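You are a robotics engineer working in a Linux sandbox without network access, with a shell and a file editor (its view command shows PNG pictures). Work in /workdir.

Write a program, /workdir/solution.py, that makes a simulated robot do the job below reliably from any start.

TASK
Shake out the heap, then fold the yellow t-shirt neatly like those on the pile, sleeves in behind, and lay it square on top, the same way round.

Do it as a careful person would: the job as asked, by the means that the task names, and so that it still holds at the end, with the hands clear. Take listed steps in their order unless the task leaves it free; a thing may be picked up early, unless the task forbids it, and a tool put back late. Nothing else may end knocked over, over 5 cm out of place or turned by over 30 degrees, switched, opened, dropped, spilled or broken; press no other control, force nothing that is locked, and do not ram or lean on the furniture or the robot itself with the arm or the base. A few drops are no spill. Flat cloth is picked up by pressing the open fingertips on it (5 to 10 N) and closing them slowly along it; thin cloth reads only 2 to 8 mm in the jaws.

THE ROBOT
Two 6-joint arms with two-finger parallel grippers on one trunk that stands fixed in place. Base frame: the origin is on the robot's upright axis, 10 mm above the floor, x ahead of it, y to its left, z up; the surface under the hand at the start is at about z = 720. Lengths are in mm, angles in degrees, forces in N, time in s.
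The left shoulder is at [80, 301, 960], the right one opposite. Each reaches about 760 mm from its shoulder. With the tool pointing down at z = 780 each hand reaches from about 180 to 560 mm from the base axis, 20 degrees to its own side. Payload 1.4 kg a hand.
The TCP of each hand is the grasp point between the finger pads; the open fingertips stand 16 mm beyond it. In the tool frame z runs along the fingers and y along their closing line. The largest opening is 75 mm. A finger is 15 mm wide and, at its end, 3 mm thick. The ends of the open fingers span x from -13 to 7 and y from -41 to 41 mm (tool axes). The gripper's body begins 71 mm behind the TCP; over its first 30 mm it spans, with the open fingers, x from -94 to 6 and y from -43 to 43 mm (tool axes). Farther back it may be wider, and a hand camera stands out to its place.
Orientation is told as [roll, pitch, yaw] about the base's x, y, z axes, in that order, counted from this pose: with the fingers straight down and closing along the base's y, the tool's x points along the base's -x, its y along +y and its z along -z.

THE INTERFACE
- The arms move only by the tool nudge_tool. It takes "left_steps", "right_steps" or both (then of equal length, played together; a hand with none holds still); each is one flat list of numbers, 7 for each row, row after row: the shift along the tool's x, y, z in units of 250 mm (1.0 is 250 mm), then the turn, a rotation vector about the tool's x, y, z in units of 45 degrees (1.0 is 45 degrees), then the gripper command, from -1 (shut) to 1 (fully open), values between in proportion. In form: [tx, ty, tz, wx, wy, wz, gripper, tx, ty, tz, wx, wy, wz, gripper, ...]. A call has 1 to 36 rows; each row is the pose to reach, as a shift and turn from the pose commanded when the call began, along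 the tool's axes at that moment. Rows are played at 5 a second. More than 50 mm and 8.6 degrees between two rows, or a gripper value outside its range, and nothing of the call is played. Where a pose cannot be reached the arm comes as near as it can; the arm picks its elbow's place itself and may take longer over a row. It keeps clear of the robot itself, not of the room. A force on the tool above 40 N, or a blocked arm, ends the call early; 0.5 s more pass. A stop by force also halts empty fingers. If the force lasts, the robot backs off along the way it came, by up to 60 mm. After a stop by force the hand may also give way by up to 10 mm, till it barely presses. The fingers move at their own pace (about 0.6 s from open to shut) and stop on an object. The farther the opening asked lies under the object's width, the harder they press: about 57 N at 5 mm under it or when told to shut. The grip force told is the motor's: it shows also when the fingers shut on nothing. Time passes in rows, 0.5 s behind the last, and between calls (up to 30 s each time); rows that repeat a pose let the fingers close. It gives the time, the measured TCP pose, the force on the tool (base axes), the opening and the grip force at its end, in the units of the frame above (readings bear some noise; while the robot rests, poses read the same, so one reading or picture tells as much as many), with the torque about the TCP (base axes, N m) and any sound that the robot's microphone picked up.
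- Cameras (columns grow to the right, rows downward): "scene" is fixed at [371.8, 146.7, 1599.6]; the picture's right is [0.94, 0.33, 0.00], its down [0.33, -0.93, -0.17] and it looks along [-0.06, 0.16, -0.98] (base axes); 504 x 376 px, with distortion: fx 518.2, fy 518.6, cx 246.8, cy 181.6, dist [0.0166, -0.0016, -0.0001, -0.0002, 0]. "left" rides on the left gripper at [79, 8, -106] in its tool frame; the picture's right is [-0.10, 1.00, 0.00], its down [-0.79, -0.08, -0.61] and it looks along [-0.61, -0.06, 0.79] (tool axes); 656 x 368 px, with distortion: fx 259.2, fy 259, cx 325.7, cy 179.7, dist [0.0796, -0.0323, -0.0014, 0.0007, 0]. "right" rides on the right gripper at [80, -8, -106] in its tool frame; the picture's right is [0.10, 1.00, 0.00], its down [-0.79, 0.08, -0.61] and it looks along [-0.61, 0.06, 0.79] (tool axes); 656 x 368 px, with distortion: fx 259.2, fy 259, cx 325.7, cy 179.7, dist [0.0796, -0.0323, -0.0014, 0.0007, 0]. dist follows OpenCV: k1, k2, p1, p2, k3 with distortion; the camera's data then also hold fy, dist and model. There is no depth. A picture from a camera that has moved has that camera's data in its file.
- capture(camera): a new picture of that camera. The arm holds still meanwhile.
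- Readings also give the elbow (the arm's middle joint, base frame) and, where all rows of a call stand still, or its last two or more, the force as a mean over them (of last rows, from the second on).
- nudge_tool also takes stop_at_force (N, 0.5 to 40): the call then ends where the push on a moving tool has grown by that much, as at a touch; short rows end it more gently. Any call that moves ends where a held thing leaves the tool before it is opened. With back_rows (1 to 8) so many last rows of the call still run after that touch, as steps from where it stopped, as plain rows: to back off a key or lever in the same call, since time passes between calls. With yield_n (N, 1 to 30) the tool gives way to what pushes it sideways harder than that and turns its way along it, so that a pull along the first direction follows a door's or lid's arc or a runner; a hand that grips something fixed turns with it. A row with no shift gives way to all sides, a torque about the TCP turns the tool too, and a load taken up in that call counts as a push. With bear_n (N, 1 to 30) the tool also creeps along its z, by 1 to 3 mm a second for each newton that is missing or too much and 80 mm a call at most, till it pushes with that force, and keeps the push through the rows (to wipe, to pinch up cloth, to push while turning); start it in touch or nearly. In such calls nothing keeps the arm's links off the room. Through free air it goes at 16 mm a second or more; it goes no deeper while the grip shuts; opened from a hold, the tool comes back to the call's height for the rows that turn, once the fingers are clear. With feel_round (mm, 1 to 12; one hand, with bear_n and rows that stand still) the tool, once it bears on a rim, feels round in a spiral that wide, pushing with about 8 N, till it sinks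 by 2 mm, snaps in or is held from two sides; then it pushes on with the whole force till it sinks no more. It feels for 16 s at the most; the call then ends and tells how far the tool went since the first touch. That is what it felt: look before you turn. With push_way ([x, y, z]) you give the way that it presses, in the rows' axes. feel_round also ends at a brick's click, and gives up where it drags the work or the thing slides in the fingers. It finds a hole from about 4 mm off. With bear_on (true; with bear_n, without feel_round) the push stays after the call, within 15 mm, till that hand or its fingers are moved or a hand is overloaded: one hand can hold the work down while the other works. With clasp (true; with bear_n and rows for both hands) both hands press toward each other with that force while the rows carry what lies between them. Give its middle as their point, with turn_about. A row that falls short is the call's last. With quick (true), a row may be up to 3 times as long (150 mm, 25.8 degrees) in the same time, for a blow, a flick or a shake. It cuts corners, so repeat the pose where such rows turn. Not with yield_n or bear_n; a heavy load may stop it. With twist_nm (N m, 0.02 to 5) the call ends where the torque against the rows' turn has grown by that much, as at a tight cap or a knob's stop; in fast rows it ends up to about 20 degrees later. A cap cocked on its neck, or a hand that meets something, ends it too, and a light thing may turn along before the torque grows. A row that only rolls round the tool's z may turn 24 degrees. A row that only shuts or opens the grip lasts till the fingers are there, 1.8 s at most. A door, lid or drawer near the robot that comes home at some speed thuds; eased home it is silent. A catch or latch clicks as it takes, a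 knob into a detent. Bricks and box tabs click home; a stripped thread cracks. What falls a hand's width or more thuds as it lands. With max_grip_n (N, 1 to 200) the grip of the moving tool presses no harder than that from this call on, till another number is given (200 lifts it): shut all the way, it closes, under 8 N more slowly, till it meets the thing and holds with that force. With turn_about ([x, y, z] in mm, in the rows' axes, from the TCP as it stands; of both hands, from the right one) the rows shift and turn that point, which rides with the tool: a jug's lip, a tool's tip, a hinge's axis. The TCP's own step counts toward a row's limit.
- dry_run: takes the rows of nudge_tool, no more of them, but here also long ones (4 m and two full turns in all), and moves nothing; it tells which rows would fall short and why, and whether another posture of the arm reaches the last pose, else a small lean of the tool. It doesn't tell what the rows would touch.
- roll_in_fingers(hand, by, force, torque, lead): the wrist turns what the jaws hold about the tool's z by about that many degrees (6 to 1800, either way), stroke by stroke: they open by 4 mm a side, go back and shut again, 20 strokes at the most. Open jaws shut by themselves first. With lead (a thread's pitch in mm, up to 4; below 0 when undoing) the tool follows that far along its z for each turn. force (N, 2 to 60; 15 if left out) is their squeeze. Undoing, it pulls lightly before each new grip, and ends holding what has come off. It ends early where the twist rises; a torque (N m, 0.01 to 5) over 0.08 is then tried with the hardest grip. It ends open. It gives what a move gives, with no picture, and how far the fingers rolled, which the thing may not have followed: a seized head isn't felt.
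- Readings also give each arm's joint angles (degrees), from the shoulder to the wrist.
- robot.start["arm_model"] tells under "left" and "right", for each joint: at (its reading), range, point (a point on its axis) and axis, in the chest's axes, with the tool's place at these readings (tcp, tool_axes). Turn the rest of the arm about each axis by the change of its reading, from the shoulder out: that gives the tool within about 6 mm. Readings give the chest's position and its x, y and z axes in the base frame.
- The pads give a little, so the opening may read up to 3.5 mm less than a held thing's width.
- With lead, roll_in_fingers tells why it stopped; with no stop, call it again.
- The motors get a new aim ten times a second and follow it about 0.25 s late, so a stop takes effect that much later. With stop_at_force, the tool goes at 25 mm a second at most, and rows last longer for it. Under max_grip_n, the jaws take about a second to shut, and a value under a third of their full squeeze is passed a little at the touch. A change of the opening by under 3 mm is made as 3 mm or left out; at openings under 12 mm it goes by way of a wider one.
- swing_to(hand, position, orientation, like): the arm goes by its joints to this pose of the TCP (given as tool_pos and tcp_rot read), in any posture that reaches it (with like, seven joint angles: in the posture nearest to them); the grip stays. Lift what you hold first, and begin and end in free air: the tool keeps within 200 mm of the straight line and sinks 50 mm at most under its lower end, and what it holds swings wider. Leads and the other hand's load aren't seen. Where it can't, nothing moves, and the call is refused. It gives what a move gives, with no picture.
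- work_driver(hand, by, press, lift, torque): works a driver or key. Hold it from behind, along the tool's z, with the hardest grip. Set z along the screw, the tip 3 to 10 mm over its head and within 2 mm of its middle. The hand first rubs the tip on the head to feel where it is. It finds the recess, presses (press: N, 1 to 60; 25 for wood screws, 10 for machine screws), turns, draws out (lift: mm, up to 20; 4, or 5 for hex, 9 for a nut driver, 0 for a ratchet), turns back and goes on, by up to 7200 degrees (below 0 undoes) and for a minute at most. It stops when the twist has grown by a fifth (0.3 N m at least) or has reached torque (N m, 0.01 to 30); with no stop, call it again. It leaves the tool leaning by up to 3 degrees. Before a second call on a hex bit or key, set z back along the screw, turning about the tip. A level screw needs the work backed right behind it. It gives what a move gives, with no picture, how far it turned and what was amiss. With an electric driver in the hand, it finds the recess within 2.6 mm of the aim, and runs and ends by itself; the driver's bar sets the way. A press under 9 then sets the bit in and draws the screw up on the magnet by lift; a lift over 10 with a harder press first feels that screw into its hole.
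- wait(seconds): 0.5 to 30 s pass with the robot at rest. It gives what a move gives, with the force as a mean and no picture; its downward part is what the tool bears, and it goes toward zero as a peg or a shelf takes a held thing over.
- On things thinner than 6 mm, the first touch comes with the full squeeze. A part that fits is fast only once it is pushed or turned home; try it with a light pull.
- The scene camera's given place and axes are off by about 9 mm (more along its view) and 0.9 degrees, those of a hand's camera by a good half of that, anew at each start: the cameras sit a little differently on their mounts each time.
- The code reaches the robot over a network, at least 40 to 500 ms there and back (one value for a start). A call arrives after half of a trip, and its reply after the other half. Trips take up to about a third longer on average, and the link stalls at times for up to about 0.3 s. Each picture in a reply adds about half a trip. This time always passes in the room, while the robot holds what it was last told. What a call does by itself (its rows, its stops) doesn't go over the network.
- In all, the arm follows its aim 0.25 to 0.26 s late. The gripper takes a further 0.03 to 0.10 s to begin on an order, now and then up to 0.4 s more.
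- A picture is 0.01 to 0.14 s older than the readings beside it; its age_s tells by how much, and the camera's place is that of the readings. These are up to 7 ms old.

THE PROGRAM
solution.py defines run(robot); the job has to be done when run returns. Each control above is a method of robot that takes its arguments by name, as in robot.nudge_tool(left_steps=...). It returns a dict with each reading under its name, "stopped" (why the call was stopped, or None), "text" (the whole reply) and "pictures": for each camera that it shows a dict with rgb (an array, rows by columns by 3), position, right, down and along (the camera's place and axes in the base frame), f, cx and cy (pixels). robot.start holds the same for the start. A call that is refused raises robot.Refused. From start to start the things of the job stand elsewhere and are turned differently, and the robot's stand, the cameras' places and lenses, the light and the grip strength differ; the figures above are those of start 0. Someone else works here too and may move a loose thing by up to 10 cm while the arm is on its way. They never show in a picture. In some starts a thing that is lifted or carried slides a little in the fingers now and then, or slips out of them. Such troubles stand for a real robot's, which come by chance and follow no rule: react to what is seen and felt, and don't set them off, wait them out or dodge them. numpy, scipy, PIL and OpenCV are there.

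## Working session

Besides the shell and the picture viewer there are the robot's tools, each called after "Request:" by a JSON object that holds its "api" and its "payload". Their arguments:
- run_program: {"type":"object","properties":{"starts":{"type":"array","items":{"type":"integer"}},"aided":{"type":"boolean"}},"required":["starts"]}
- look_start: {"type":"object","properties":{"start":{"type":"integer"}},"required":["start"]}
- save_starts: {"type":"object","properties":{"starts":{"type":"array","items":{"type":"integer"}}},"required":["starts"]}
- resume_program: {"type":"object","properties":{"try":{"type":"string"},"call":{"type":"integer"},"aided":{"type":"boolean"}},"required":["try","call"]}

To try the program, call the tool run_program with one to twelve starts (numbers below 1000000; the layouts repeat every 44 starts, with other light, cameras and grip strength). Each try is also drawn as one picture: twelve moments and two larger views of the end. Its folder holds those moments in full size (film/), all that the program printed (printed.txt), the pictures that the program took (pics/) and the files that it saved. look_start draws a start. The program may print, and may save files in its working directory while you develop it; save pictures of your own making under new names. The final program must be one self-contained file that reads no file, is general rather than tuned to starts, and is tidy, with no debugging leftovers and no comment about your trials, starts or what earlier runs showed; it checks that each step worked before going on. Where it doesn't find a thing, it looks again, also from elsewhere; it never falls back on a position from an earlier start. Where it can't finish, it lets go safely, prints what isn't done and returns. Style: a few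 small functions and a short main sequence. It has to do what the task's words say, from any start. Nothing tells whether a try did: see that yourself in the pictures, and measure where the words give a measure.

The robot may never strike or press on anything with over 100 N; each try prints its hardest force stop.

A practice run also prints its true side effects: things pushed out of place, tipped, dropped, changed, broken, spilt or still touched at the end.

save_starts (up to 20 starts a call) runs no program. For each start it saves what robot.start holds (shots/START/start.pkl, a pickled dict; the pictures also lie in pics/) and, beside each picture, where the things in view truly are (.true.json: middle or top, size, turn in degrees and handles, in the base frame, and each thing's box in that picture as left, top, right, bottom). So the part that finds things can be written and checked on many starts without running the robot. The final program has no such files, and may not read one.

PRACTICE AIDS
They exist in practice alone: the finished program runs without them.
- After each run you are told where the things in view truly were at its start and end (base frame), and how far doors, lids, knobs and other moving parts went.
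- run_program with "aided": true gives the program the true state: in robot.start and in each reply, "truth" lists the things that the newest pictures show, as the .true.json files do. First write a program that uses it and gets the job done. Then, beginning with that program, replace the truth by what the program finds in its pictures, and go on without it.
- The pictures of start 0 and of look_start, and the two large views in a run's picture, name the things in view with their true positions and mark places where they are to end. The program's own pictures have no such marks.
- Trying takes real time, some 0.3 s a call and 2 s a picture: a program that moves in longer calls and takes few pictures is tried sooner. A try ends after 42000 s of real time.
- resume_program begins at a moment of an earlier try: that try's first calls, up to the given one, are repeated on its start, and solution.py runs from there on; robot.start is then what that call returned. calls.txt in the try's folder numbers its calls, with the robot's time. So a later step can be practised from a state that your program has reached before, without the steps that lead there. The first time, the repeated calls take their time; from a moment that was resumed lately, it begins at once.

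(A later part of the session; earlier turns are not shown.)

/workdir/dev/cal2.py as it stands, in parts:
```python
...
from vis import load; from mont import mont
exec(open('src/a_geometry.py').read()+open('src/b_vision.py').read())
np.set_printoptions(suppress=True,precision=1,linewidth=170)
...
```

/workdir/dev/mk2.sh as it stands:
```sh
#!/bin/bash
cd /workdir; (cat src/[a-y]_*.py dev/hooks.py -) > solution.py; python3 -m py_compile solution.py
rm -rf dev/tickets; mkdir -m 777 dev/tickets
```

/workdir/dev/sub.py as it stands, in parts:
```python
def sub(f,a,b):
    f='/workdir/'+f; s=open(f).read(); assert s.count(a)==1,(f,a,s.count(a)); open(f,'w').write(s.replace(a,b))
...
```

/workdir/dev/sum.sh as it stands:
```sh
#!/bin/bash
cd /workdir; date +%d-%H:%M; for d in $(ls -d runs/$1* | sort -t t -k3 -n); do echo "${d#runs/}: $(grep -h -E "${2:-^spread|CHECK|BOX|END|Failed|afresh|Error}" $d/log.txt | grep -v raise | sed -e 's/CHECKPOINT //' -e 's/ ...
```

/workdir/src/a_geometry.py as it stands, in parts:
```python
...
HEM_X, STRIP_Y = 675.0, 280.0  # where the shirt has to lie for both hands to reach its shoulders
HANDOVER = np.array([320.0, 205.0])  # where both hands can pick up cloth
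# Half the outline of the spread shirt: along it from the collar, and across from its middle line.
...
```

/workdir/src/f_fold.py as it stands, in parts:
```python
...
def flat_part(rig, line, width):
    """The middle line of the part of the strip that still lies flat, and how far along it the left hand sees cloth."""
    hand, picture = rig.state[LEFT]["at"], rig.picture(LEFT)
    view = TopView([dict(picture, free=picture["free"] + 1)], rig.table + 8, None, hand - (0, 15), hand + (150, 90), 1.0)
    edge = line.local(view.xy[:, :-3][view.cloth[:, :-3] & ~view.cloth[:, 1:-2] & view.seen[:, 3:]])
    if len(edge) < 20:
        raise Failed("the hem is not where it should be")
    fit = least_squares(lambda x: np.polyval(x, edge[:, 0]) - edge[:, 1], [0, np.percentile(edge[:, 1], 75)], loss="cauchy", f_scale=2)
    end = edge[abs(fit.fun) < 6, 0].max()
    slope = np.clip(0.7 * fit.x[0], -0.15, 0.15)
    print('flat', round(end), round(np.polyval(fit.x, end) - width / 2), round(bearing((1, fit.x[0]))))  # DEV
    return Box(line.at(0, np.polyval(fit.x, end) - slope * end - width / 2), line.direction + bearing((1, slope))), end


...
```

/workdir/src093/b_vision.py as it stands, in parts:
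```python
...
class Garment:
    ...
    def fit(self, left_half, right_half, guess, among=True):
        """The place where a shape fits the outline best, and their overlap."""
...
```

```bash
cd /workdir; python3 - <<'E'
exec(open('dev/sub.py').read())
f='src/f_fold.py'
sub(f,"""[0, np.percentile(edge[:, 1], 75)], loss="cauchy", f_scale=2)""","""[0, np.percentile(edge[:, 1], 75)],
                        bounds=([-0.2, -300], [0.2, 300]), loss="cauchy", f_scale=2)""")
sub(f,"np.clip(0.7 * fit.x[0], -0.15, 0.15)","0.7 * fit.x[0]")
sub('src/a_geometry.py',"HANDOVER = np.array([320.0, 205.0])","HANDOVER = np.array([348.0, 205.0])")
E
dev/mk2.sh < dev/main.py
```

```text
(no output)
```

Request:
{"api": "run_program", "payload": {"starts": [46,51,53,54,56,57,58,60,62,63,52], "aided": true}}

```text
start 46: the program ran to its end; ended at 478 s after 317 calls; force stops 0; side effects: none; picture: runs/095_start46/film.png
truly, at the start (base frame, mm): yellow t-shirt middle [433.0, 175.0, 756.0], its own corners (two of the hem, then the upper outer ends) [[429.0, 96.0, 726.0], [428.0, 168.0, 726.0], [536.0, 213.0, 725.0], [351.0, 129.0, 725.0]], the middle of its top edge [465.0, 256.0, 729.0], 20% lying open; folded yellow t-shirt middle [338.0, -150.0, 755.0], turned -115.0 degrees; folded yellow t-shirt middle [348.0, -148.0, 734.0], turned -118.0 degrees
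truly, at the end (base frame, mm): yellow t-shirt middle [313.0, -146.0, 779.0], its own corners (two of the hem, then the upper outer ends) [[314.0, -152.0, 769.0], [356.0, -205.0, 770.0], [302.0, -156.0, 771.0], [330.0, -122.0, 767.0]], the middle of its top edge [437.0, -189.0, 767.0], 31% lying open; folded yellow t-shirt middle [340.0, -148.0, 755.0], turned -114.0 degrees; folded yellow t-shirt middle [349.0, -147.0, 734.0], turned -117.0 degrees

start 51: the program ran to its end; ended at 541 s after 313 calls; force stops 0; side effects: none; picture: runs/095_start51/film.png
truly, at the start (base frame, mm): yellow t-shirt middle [401.0, 321.0, 754.0], its own corners (two of the hem, then the upper outer ends) [[406.0, 242.0, 724.0], [397.0, 314.0, 723.0], [499.0, 371.0, 723.0], [324.0, 266.0, 723.0]], the middle of its top edge [423.0, 405.0, 727.0], 20% lying open; folded yellow t-shirt middle [319.0, -70.0, 753.0], turned -103.0 degrees; folded yellow t-shirt middle [329.0, -70.0, 732.0], turned -105.0 degrees
truly, at the end (base frame, mm): yellow t-shirt middle [302.0, -68.0, 775.0], its own corners (two of the hem, then the upper outer ends) [[361.0, -79.0, 772.0], [346.0, -106.0, 773.0], [330.0, -32.0, 787.0], [311.0, -30.0, 779.0]], the middle of its top edge [420.0, -103.0, 765.0], 31% lying open

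start 53: the program ran to its end; ended at 226 s after 151 calls; force stops 0; side effects: none; picture: runs/095_start53/film.png
truly, at the start (base frame, mm): yellow t-shirt middle [476.0, 313.0, 753.0], its own corners (two of the hem, then the upper outer ends) [[478.0, 234.0, 722.0], [472.0, 306.0, 722.0], [576.0, 358.0, 722.0], [397.0, 261.0, 722.0]], the middle of its top edge [502.0, 396.0, 726.0], 20% lying open; folded yellow t-shirt middle [403.0, -84.0, 752.0], turned -103.0 degrees; folded yellow t-shirt middle [413.0, -86.0, 731.0], turned -106.0 degrees
truly, at the end (base frame, mm): yellow t-shirt middle [404.0, 385.0, 729.0], its own corners (two of the hem, then the upper outer ends) [[602.0, 532.0, 726.0], [583.0, 219.0, 722.0], [364.0, 157.0, 735.0], [305.0, 608.0, 729.0]], the middle of its top edge [400.0, 379.0, 745.0], 69% lying open; folded yellow t-shirt middle [403.0, -84.0, 752.0], turned -103.0 degrees; folded yellow t-shirt middle [413.0, -86.0, 731.0], turned -106.0 degrees
  return _methods._mean(a, axis=axis, dtype=dtype,
  ret = ret.dtype.type(ret / rcount)
CRASH

start 54: the program ran to its end; ended at 224 s after 164 calls; force stops 0; side effects: none; picture: runs/095_start54/film.png
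truly, at the start (base frame, mm): yellow t-shirt middle [459.0, 261.0, 766.0], its own corners (two of the hem, then the upper outer ends) [[460.0, 182.0, 735.0], [454.0, 254.0, 735.0], [559.0, 306.0, 735.0], [380.0, 210.0, 735.0]], the middle of its top edge [485.0, 344.0, 739.0], 20% lying open; folded yellow t-shirt middle [380.0, -83.0, 765.0], turned -59.0 degrees; folded yellow t-shirt middle [385.0, -78.0, 744.0], turned -62.0 degrees
truly, at the end (base frame, mm): yellow t-shirt middle [433.0, 459.0, 739.0], its own corners (two of the hem, then the upper outer ends) [[655.0, 611.0, 736.0], [633.0, 289.0, 736.0], [342.0, 240.0, 756.0], [350.0, 670.0, 744.0]], the middle of its top edge [352.0, 446.0, 740.0], 79% lying open
CRASH

start 56: the program ran to its end; ended at 516 s after 336 calls; force stops 0; side effects: none; picture: runs/095_start56/film.png
truly, at the start (base frame, mm): yellow t-shirt middle [444.0, 323.0, 760.0], its own corners (two of the hem, then the upper outer ends) [[447.0, 244.0, 729.0], [439.0, 316.0, 729.0], [542.0, 372.0, 729.0], [366.0, 270.0, 729.0]], the middle of its top edge [467.0, 407.0, 733.0], 20% lying open; folded yellow t-shirt middle [362.0, 49.0, 759.0], turned -116.0 degrees; folded yellow t-shirt middle [371.0, 53.0, 738.0], turned -119.0 degrees
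truly, at the end (base frame, mm): yellow t-shirt middle [345.0, 49.0, 780.0], its own corners (two of the hem, then the upper outer ends) [[428.0, 59.0, 779.0], [399.0, -2.0, 778.0], [383.0, 68.0, 782.0], [327.0, 83.0, 778.0]], the middle of its top edge [450.0, 14.0, 771.0], 30% lying open
  return _methods._mean(a, axis=axis, dtype=dtype,
  ret = ret.dtype.type(ret / rcount)

start 57: the program ran to its end; ended at 210 s after 156 calls; force stops 0; side effects: none; picture: runs/095_start57/film.png
truly, at the start (base frame, mm): yellow t-shirt middle [456.0, 337.0, 767.0], its own corners (two of the hem, then the upper outer ends) [[460.0, 258.0, 736.0], [451.0, 330.0, 736.0], [554.0, 386.0, 736.0], [379.0, 283.0, 736.0]], the middle of its top edge [479.0, 421.0, 740.0], 20% lying open; folded yellow t-shirt middle [386.0, 31.0, 766.0], turned -104.0 degrees; folded yellow t-shirt middle [396.0, 30.0, 745.0], turned -107.0 degrees
truly, at the end (base frame, mm): yellow t-shirt middle [313.0, 411.0, 741.0], its own corners (two of the hem, then the upper outer ends) [[475.0, 603.0, 745.0], [541.0, 297.0, 748.0], [268.0, 178.0, 736.0], [254.0, 596.0, 755.0]], the middle of its top edge [167.0, 392.0, 713.0], 80% lying open
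CRASH

start 58: the program ran to its end; ended at 394 s after 267 calls; force stops 0; side effects: gift tee is still touched; picture: runs/095_start58/film.png
truly, at the start (base frame, mm): yellow t-shirt middle [369.0, 302.0, 762.0], its own corners (two of the hem, then the upper outer ends) [[376.0, 223.0, 732.0], [365.0, 295.0, 732.0], [466.0, 354.0, 731.0], [294.0, 245.0, 731.0]], the middle of its top edge [389.0, 387.0, 735.0], 20% lying open; folded yellow t-shirt middle [344.0, -106.0, 761.0], turned -87.0 degrees; folded yellow t-shirt middle [354.0, -102.0, 740.0], turned -90.0 degrees; laundry basket middle [639.0, -44.0, 773.0], turned -92.0 degrees
truly, at the end (base frame, mm): yellow t-shirt middle [210.0, -116.0, 907.0], its own corners (two of the hem, then the upper outer ends) [[271.0, -107.0, 926.0], [259.0, -140.0, 932.0], [208.0, -67.0, 933.0], [196.0, -76.0, 896.0]], the middle of its top edge [304.0, -122.0, 942.0], 20% lying open; folded yellow t-shirt middle [344.0, -106.0, 761.0], turned -87.0 degrees; folded yellow t-shirt middle [354.0, -102.0, 740.0], turned -90.0 degrees
  return _methods._mean(a, axis=axis, dtype=dtype,
  ret = ret.dtype.type(ret / rcount)
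CRASH

start 60: the program ran to its end; ended at 474 s after 330 calls; force stops 0; side effects: none; picture: runs/095_start60/film.png
truly, at the start (base frame, mm): yellow t-shirt middle [422.0, 298.0, 761.0], its own corners (two of the hem, then the upper outer ends) [[428.0, 219.0, 731.0], [418.0, 291.0, 731.0], [519.0, 350.0, 730.0], [346.0, 242.0, 730.0]], the middle of its top edge [442.0, 383.0, 734.0], 20% lying open; folded yellow t-shirt middle [425.0, -104.0, 760.0], turned -74.0 degrees; folded yellow t-shirt middle [435.0, -91.0, 739.0], turned -76.0 degrees
truly, at the end (base frame, mm): yellow t-shirt middle [410.0, -107.0, 783.0], its own corners (two of the hem, then the upper outer ends) [[461.0, -72.0, 781.0], [457.0, -150.0, 783.0], [426.0, -69.0, 795.0], [412.0, -98.0, 776.0]], the middle of its top edge [509.0, -87.0, 772.0], 28% lying open

start 62: the program ran to its end; ended at 474 s after 332 calls; force stops 0; side effects: none; picture: runs/095_start62/film.png
truly, at the start (base frame, mm): yellow t-shirt middle [384.0, 325.0, 756.0], its own corners (two of the hem, then the upper outer ends) [[394.0, 247.0, 726.0], [380.0, 318.0, 726.0], [478.0, 381.0, 726.0], [311.0, 265.0, 726.0]], the middle of its top edge [400.0, 410.0, 729.0], 20% lying open; folded yellow t-shirt middle [350.0, 23.0, 756.0], turned -109.0 degrees; folded yellow t-shirt middle [358.0, 28.0, 734.0], turned -112.0 degrees; laundry basket middle [659.0, -27.0, 767.0], turned -86.0 degrees
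truly, at the end (base frame, mm): yellow t-shirt middle [341.0, 42.0, 779.0], its own corners (two of the hem, then the upper outer ends) [[414.0, 8.0, 774.0], [400.0, -4.0, 773.0], [400.0, 86.0, 789.0], [333.0, 69.0, 780.0]], the middle of its top edge [443.0, -12.0, 768.0], 27% lying open
  return _methods._mean(a, axis=axis, dtype=dtype,
  ret = ret.dtype.type(ret / rcount)

start 63: the program ran to its end; ended at 178 s after 133 calls; force stops 0; side effects: none; picture: runs/095_start63/film.png
truly, at the start (base frame, mm): yellow t-shirt middle [468.0, 332.0, 756.0], its own corners (two of the hem, then the upper outer ends) [[472.0, 253.0, 726.0], [464.0, 325.0, 726.0], [567.0, 381.0, 725.0], [391.0, 278.0, 725.0]], the middle of its top edge [492.0, 416.0, 729.0], 20% lying open; folded yellow t-shirt middle [382.0, -12.0, 756.0], turned -74.0 degrees; folded yellow t-shirt middle [391.0, -1.0, 734.0], turned -76.0 degrees
truly, at the end (base frame, mm): yellow t-shirt middle [397.0, 388.0, 731.0], its own corners (two of the hem, then the upper outer ends) [[595.0, 249.0, 734.0], [564.0, 570.0, 732.0], [322.0, 615.0, 728.0], [323.0, 159.0, 725.0]], the middle of its top edge [399.0, 376.0, 726.0], 70% lying open; folded yellow t-shirt middle [382.0, -12.0, 756.0], turned -74.0 degrees; folded yellow t-shirt middle [391.0, -1.0, 734.0], turned -76.0 degrees
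CRASH

start 52: the program ran to its end; ended at 375 s after 257 calls; force stops 1, the hardest at 40 N; side effects: gift tee is still touched; picture: runs/095_start52/film.png
truly, at the start (base frame, mm): yellow t-shirt middle [431.0, 269.0, 756.0], its own corners (two of the hem, then the upper outer ends) [[432.0, 348.0, 725.0], [436.0, 276.0, 725.0], [330.0, 226.0, 725.0], [512.0, 319.0, 725.0]], the middle of its top edge [404.0, 187.0, 729.0], 20% lying open; folded yellow t-shirt middle [322.0, -106.0, 755.0], turned -67.0 degrees; folded yellow t-shirt middle [329.0, -102.0, 734.0], turned -69.0 degrees
truly, at the end (base frame, mm): yellow t-shirt middle [335.0, 283.0, 737.0], its own corners (two of the hem, then the upper outer ends) [[388.0, 304.0, 734.0], [372.0, 261.0, 733.0], [377.0, 297.0, 732.0], [324.0, 306.0, 740.0]], the middle of its top edge [463.0, 294.0, 725.0], 28% lying open; folded yellow t-shirt middle [329.0, -102.0, 734.0], turned -69.0 degrees; folded yellow t-shirt middle [322.0, -106.0, 755.0], turned -67.0 degrees; laundry basket middle [674.0, -84.0, 766.0], turned -100.0 degrees
CRASH
```

```bash
cd /workdir && wc -l src/*.py dev/main.py && W=75 dev/sum.sh 095 'VAR|BOX|Failed|afresh|again|Error|^END|^spread|^hang|^laid|^flat'
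```

```text
  126 src/a_geometry.py
  139 src/b_vision.py
  147 src/c_rig.py
  149 src/d_calibrate.py
  253 src/e_spread.py
  199 src/f_fold.py
   17 src/g_main.py
   18 dev/main.py
 1048 total
05-00:40
095_start46: over (0, 45, 0);laid off [-16. -4.] -4;tilt 0;spread [232. 459.] -3 [421, 412];hem 0;sleeve 8;BOX sides [476. 295.] 5 [406. 172.] (0.47, 38);flat 244 38 3;flat 106 44 9;flat 205 47 1;flat 126 -6 -2;past 26;BOX across [360. 279.] 4 [216. 204.] (0.3, 51);hang 143 length 227;bite 37;pat 3;END [-2.9 1.1] 9 [ 5. 21.7] [-10.5 0.9];
095_start51: over (75, 40, 0);laid off [-6. 11.] 1;tilt 6;spread [227. 441.] 0 [426, 428];hem 4;sleeve 2;BOX sides [470. 299.] 3 [417. 170.] (0.48, 44);flat 267 31 -2;flat 120 41 4;flat 224 39 -2;flat 120 0 0;past 36;BOX across [354. 298.] 5 [223. 199.] (0.31, 37);hang 143 length 237;bite 32;pat 3;END [-4.4 -2.4] 4 [ 8.6 16.9] [-26.7 -13.8];
095_start52: laid off [ 3. 10.] -2;tilt 0;starting afresh: the cloth slipped out;spread [235. 451.] 1 [422, 424];hem 4;sleeve 2;BOX sides [482. 293.] 3 [414. 178.] (0.49, 35);flat 260 25 1;flat 104 25 4;flat 226 20 0;flat 122 -17 -6;past 36;BOX across [363. 269.] -1 [235. 194.] (0.31, 41);hang 155 length 249;bite 32;Failed: stopped in row 22 (right hand): the force on the tool passed its li;
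095_start53: over (0, 0, 40);laid off [ -5. -11.] 0;tilt 6;starting afresh: [381. 291.] is out of the right hand's reach;Failed: the shirt could not be spread out;
095_start54: over (0, 45, 0);laid off [-10. 5.] -3;tilt 0;Failed: the shirt could not be spread out;
095_start56: over (75, 40, 0);laid off [14. 5.] -8;tilt 6;spread [224. 486.] -10 [414, 417];hem 0;sleeve 2;BOX sides [474. 294.] 1 [404. 171.] (0.47, 31);flat 264 7 -1;flat 110 18 6;flat 222 16 -1;flat 121 -1 2;past 26;BOX across [344. 287.] 1 [209. 190.] (0.28, 36);hang 136 length 220;bite 32;pat 3;END [-1.5 0.9] 1 [-5.3 7.6] [-15.8 -0.5];
095_start57: over (0, 42, 35);laid off [ 3. -14.] -4;tilt 0;Failed: the shirt could not be spread out;
095_start58: over (0, 0, 40);laid off [ 15. -20.] -6;tilt 6;spread [231. 500.] -8 [426, 429];hem 0;sleeve 8;BOX sides [477. 290.] 3 [412. 162.] (0.46, 31);flat 265 5 -1;flat 108 6 1;flat 228 4 1;flat 120 -10 0;past 26;BOX across [346. 269.] 2 [212. 184.] (0.27, 43);hang 143 length 227;bite 37;Failed: right hand out of reach, approached as far as the arm can;
095_start60: over (75, 40, 0);laid off [5. 5.] -3;tilt 6;spread [229. 464.] -3 [409, 403];hem 4;sleeve 2;BOX sides [483. 293.] 2 [380. 168.] (0.43, 36);flat 269 13 -2;flat 113 25 4;flat 218 29 2;flat 122 0 0;past 36;BOX across [362. 288.] -2 [211. 188.] (0.28, 45);hang 130 length 224;bite 32;pat 7;END [-7.2 0.3] 4 [-1.8 12.6] [-6.8 -3.9];
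095_start62: over (0, 42, 35);laid off [ 12. -31.] -4;laid off [ -2. -10.] -4;tilt 0;spread [221. 475.] -1 [434, 438];hem 0;sleeve 8;BOX sides [475. 286.] 1 [424. 154.] (0.44, 39);flat 249 10 -3;flat 102 19 3;flat 239 30 5;flat 112 14 7;past 26;BOX across [341. 275.] 2 [214. 174.] (0.26, 41);hang 143 length 227;bite 37;pat 7;END [-2.7 5.1] 0 [-0.8 6.6] [-23.9 14.3];
095_start63: laid off [-17. -7.] 5;tilt 6;starting afresh: the cloth was not caught;Failed: the shirt could not be spread out;
```

```bash
cd /workdir && cat src/a_geometry.py src/b_vision.py
```

```text
"""Shake out a heaped t-shirt, fold it with the sleeves behind and lay it on the pile."""
from contextlib import suppress
from itertools import product

import cv2
import numpy as np
from scipy import ndimage
from scipy.optimize import least_squares
from scipy.spatial.transform import Rotation

LEFT, RIGHT = HANDS = ("left", "right")
SIDES = {LEFT: 1, RIGHT: -1}
ARM_BASE = {LEFT: np.array([60.0, 300.0]), RIGHT: np.array([60.0, -300.0])}
SHOULDER_OUT, SHOULDER_Z, UPPER_ARM, FOREARM, WRIST_LINK = 20.0, 960.0, 264.0, 252.2, 74.0
JOINT_MIN = np.array([-130, -80, 19, -70, -80, -113])
JOINT_MAX = np.array([130, 110, 156, 98, 80, 113])
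TIP = np.array([-3.0, 0.0, 16.0])  # fingertips from the TCP, tool axes
WRIST = np.array([-41.0, 0.0, -182.3])  # wrist from the fingertips
LENS = np.array([82.0, 0.0, -122.0])  # hand camera from the fingertips
MOTOR = np.array([-72.0, 0.0, -110.0])  # the far end of the gripper's body
TRUNK = np.array([197, 520, 895])  # camera and motor have to stay beyond one of these
DOWN = np.diag([-1.0, 1.0, -1.0])
OPEN = 75.0
FINGER_HALF = 10.0
EVASIONS = np.array(sorted(product(range(-30, 31, 3), range(-50, 61)), key=lambda e: np.hypot(*e)))  # of yaw and lean
JOINT_STIFFNESS = np.array([80e3, 80e3, 40e3])  # shoulder, elbow, wrist: N mm per radian
# How far off the readings may be: the six joints, the arm's base, the camera's turn and its shift.
LIKELY_ERROR = np.array([0.3, 0.6, 0.5, 3, 3, 3, 12, 12, 4, 0.4, 0.4, 0.4, 5, 5, 6])
JOINTS, BASE, LENS_TURN, LENS_SHIFT = slice(0, 6), slice(6, 9), slice(9, 12), slice(12, 15)
PARK = {LEFT: dict(at=(230, 640), h=220, yaw=60, lean=10), RIGHT: dict(at=(290, -480), h=240, yaw=0, lean=10)}
READY = {LEFT: dict(at=(400, 420), h=200, yaw=10, lean=10, roll=0, spin=0),
         RIGHT: dict(at=(240, 40), h=200, yaw=62, lean=15, roll=0, spin=0)}
WORK_MIDDLE = np.array([440.0, 380.0])
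LAID = np.array([285.0, 280.0])  # where the laid shirt's near edge has to be for both hands to reach its right shoulder
HEM_X, STRIP_Y = 675.0, 280.0  # where the shirt has to lie for both hands to reach its shoulders
HANDOVER = np.array([348.0, 205.0])  # where both hands can pick up cloth
# Half the outline of the spread shirt: along it from the collar, and across from its middle line.
HALF_SHIRT = np.array([(13, 0), (0, 57), (37, 133), (110, 235), (188, 198), (183, 157), (425, 157)], float)
HALF_FLOPPED = np.array([(123, 0), (123, 120), (135, 235), (175, 235), (200, 157), (425, 157)], float)  # shoulders fallen over
HALF_STRIP = np.array([(13, 0), (0, 57), (15, 92), (425, 80)], float)  # side folded in
SHIRT_LENGTH = HALF_SHIRT[:, 0].max()
CUFF_SPAN = 2 * HALF_SHIRT[:, 1].max() - 10
SHOULDER = 97.0  # the middle of a shoulder seam, from the middle line
SLEEVE_BAND = (35, 195)  # between these distances from the collar lie the sleeves


class Failed(Exception):
    """A step did not work."""


def persist(tries, step, *args):
    """Repeat a step until it works, but only so often."""
    for _ in range(tries - 1):
        try:
            return step(*args)
        except Failed as failure:
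            print("trying again:", failure)
    return step(*args)


# ---------------------------------------------------------------- geometry

def heading(degrees):
    return np.array([np.cos(np.radians(degrees)), np.sin(np.radians(degrees))])


def bearing(vector):
    return float(np.degrees(np.arctan2(vector[1], vector[0])))


def wrap(degrees):
    return (degrees + 180) % 360 - 180


def length(vector):
    return np.linalg.norm(vector, axis=-1)


def tool_axes(yaw, lean, roll=0.0, spin=0.0):
    """Fingers down and turned by yaw; their tips then point ahead by lean and to the left by roll, and spin."""
    angles = np.stack(np.broadcast_arrays(yaw, -np.asarray(lean), roll), -1)
    spun = Rotation.from_euler("z", spin, degrees=True).as_matrix()
    return Rotation.from_euler("ZYX", angles, degrees=True).as_matrix() @ spun @ DOWN


def joints_for(hand, tip, axes):
    """The arm's joint angles for a pose of the fingertips."""
    wrist = tip + axes @ WRIST
    away = wrist[..., :2] - ARM_BASE[hand]
    swing = np.arctan2(away[..., 1], away[..., 0])
    cos, sin = np.cos(swing)[..., None], np.sin(swing)[..., None]
    out = cos * axes[..., 0, :] + sin * axes[..., 1, :]
    across = cos * axes[..., 1, :] - sin * axes[..., 0, :]
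    pitch = np.arctan2(out[..., 2], -axes[..., 2, 2])
    r = length(away) - SHOULDER_OUT - WRIST_LINK * np.sin(pitch)
    z = wrist[..., 2] - SHOULDER_Z + WRIST_LINK * np.cos(pitch)
    elbow = np.arccos(np.clip((r * r + z * z - UPPER_ARM ** 2 - FOREARM ** 2) / (2 * UPPER_ARM * FOREARM), -1, 1))
    shoulder = np.arctan2(r, z) - np.arctan2(FOREARM * np.sin(elbow), UPPER_ARM + FOREARM * np.cos(elbow))
    return np.degrees(np.stack([swing, shoulder, elbow, np.pi - pitch - shoulder - elbow,
                                np.arcsin(np.clip(across[..., 2], -1, 1)),
                                np.arctan2(-across[..., 0], across[..., 1])], -1))


def pose_for(hand, joints):
    """The pose of the fingertips at these joint angles."""
    swing, shoulder, elbow, nod, tilt, spin = joints
    pitch = 180 - shoulder - elbow - nod
    z, r = UPPER_ARM * heading(shoulder) + FOREARM * heading(shoulder + elbow) + WRIST_LINK * heading(180 - pitch)
    axes = tool_axes(swing, pitch, tilt, spin)
    wrist = np.append(ARM_BASE[hand] + (SHOULDER_OUT + r) * heading(swing), SHOULDER_Z + z)
    return wrist - axes @ WRIST, axes


def steps_between(hand, start, end, step, turn):
    """In how many even steps the joints get from start to end, if the tool may only move and turn so far in each."""
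    for count in range(1, 200):
        tips, axes = map(np.array, zip(*[pose_for(hand, joints[:6]) for joints in np.linspace(start, end, count + 1)]))
        turns = Rotation.from_matrix(axes[1:] @ axes[:-1].transpose(0, 2, 1)).magnitude()
        if length(np.diff(tips - axes @ TIP, axis=0)).max() < step and turns.max() < np.radians(turn):
            break
    return count


def within_range(joints):
    return ((joints > JOINT_MIN) & (joints < JOINT_MAX)).all(-1)


# ---------------------------------------------------------------- pictures

def project(picture, place, axes, points):
    """Pixels of points, for a camera at that place with those axes; far outside where out of view."""
    local = (points - place) @ axes
    depth = np.maximum(local[..., 2], 1e-3)
    x, y = local[..., 0] / depth, local[..., 1] / depth
    k1, k2, p1, p2, k3 = picture["dist"]
    r = np.minimum(x * x + y * y, 2.6)
    scale = 1 + k1 * r + k2 * r * r + k3 * r ** 3
    x, y = np.clip(x, -3, 3), np.clip(y, -3, 3)
    return np.stack([picture["f"] * (x * scale + 2 * p1 * x * y + p2 * (r + 2 * x * x)) + picture["cx"],
                     picture["fy"] * (y * scale + 2 * p2 * x * y + p1 * (r + 2 * y * y)) + picture["cy"]], -1)


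def clear_of_gripper(picture, tip, axes):
    """Which pixels of a hand camera its own open gripper leaves free."""
    finger = np.array([(-13, 33, 6), (15, 33, 6), (15, 46, 6), (-13, 46, 6),
                       (15, 30, -66), (15, 68, -66), (-60, 30, -76), (-60, 90, -76)])
    body = np.array([(x, y, -84) for x in (16, -90) for y in (-66, 66)])
    free = np.ones(picture["rgb"].shape[:2], np.uint8)
    for part in (finger, finger * [1, -1, 1], body):
        pixels = project(picture, picture["place"], picture["axes"], tip + part @ axes.T)
        cv2.fillConvexPoly(free, cv2.convexHull(pixels.astype(np.int32)), 0)
    return free


class TopView:
    """A level plane as seen from above, pieced together from pictures; cloth within the box to ignore does not count."""

    def __init__(self, pictures, z, ignore=None, low=(120, -480), high=(920, 920), cell=2.0):
        self.low, self.cell = np.array(low, float), cell
        self.xy = np.stack(np.meshgrid(*[np.arange(a, b, cell) for a, b in zip(low, high)], indexing="ij"), -1)
        points = np.dstack([self.xy, np.full(self.xy.shape[:2], z)])
        self.rgb = np.zeros(points.shape, np.float32)
        slant = np.full(points.shape[:2], np.inf)
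        for picture in pictures:
            pixels = project(picture, picture["place"], picture["axes"], points).astype(np.float32)
            own = length(self.xy - picture["place"][:2]) / (picture["place"][2] - z)
            better = (cv2.remap(picture["free"], pixels, None, cv2.INTER_NEAREST) > 0) & (own < np.minimum(slant, 1.6))
            self.rgb[better] = cv2.remap(picture["rgb"], pixels, None, cv2.INTER_LINEAR,
                                         borderMode=cv2.BORDER_REPLICATE)[better]
            slant[better] = own[better]
        self.seen = np.isfinite(slant)
        self.known = self.seen & ~ignore.covers(self.xy, 20) if ignore else self.seen
        red, green, blue = cv2.split(cv2.GaussianBlur(self.rgb, (0, 0), 1.5 / cell))
        yellow = (np.minimum(red, green) - blue > 0.26 * (red + 12)) & (green - blue > 0.5 * (red - blue))
        self.cloth = ndimage.binary_opening(ndimage.binary_fill_holes(yellow & self.seen), iterations=2)

    def garments(self):
        """The yellow patches, largest first."""
        labels, count = ndimage.label(self.cloth & self.known)
        patches = [labels == k for k in range(1, count + 1)]
        return sorted((p for p in patches if p.sum() * self.cell ** 2 > 8000), key=np.sum, reverse=True)

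    def inks(self, patch):
        """Maps of the share of browner, of paler and of dark dull marks among a patch's plain cloth."""
        red, green, blue = cv2.split(cv2.GaussianBlur(self.rgb, (0, 0), 1 / self.cell) + 8)
        hue, light = [value / np.median(value[patch]) for value in (green / red, green)]
        pallor = blue / green - np.median((blue / green)[patch])
        inner = ndimage.binary_erosion(ndimage.binary_closing(patch, iterations=10), iterations=2)
        return [cv2.GaussianBlur(np.float32(marks & inner), (0, 0), 12 / self.cell)
                for marks in (hue < 0.9, pallor > 0.25, (hue < 0.98) & (pallor > 0.1) & (light < 0.6))]

    def printed(self, patch):
        """Where a patch has the most of both browner and paler marks, and their share there."""
        share = np.minimum(*self.inks(patch)[:2])
        return self.xy[np.unravel_index(share.argmax(), share.shape)], share.max()


class Box:
    """A rectangle on the table: u runs along it from its middle, v to the left."""

    def __init__(self, middle, direction, size=(0, 0), top=0):
        self.middle, self.direction, self.size, self.top = np.asarray(middle, float), direction, np.asarray(size, float), top
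        self.axes = np.array([heading(direction), heading(direction + 90)])

    def at(self, u, v):
        return self.middle + u * self.axes[0] + v * self.axes[1]

    def local(self, points):
        return (points - self.middle) @ self.axes.T

    def covers(self, points, margin=0):
        return (abs(self.local(points)) < self.size / 2 + margin).all(-1)


class Garment:
    """A yellow patch in a top view."""

    def __init__(self, view, patch):
        self.view, self.patch = view, patch
        self.points = view.xy[patch]
        self.area = patch.sum() * view.cell ** 2
        contour = max(cv2.findContours(patch.astype(np.uint8), cv2.RETR_EXTERNAL, cv2.CHAIN_APPROX_NONE)[0], key=len)
        self.outline = view.xy[contour[:, 0, 1], contour[:, 0, 0]]
        self.depth = ndimage.distance_transform_edt(patch)[patch] * view.cell
        self.mark, share = view.printed(patch)
        self.face_up = share > 0.12 or view.inks(patch)[2].max() > 0.1

    def farthest(self, direction, inside=0, among=True):
        """The point farthest in a direction among those that lie so far inside the outline."""
        points = self.points[(self.depth >= inside) & among]
        if not len(points):
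            raise Failed("there is no cloth where it should be")
        return points[np.argmax(points @ heading(direction))]

    def shade(self, points):
        """How deep the narrow shadows of edges and creases are at these points."""
        light = cv2.GaussianBlur(np.log(self.view.rgb[..., 1] + 10), (0, 0), 0.8)
        cells = (np.asarray(points) - self.view.low) / self.view.cell
        return ndimage.map_coordinates(cv2.morphologyEx(light, cv2.MORPH_BLACKHAT, np.ones((11, 11))), np.moveaxis(cells, -1, 0), order=1)

    def box(self, roughly):
        """The rectangle whose sides follow the outline best, pointing roughly in this direction."""
        def misfit(x):
            return (abs(Box(x[:2], x[2]).local(self.outline)) - x[3:] / 2).max(-1)

        turns = roughly + np.arange(-45, 46, 3)
        spans = [np.ptp(Box((0, 0), turn).local(self.outline), axis=0) for turn in turns]
        best = np.argmin(np.prod(spans, -1))
        x = least_squares(misfit, [*self.points.mean(0), turns[best], *spans[best]], loss="soft_l1", f_scale=3).x
        return Box(x[:2], x[2], x[3:])

    def as_spread(self, left_half=HALF_SHIRT, right_half=HALF_SHIRT):
        """Where the shirt begins if it lies in this shape with its collar toward the robot, and their overlap."""
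        shape = np.vstack([left_half, right_half[::-1] * [1, -1]]).astype(np.float32)

        def inside_by(x, points):
            return np.array([cv2.pointPolygonTest(shape, tuple(p), True) for p in Box(x[:2], x[2]).local(points)])

        guess = self.points[:, 0].max() - SHIRT_LENGTH, self.points[:, 1].mean(), 0
        x = least_squares(inside_by, guess, args=(self.outline[::3],), loss="cauchy", f_scale=6,
                          jac=lambda x, p: np.transpose([inside_by(x + d, p) - inside_by(x - d, p) for d in np.eye(3) / 2])).x
        known = self.view.known[::4, ::4]
        covered, cloth = inside_by(x, self.view.xy[::4, ::4][known]) > 0, self.patch[::4, ::4][known]
        return Box(x[:2], x[2]), (covered & cloth).sum() / (covered | cloth).sum()
```

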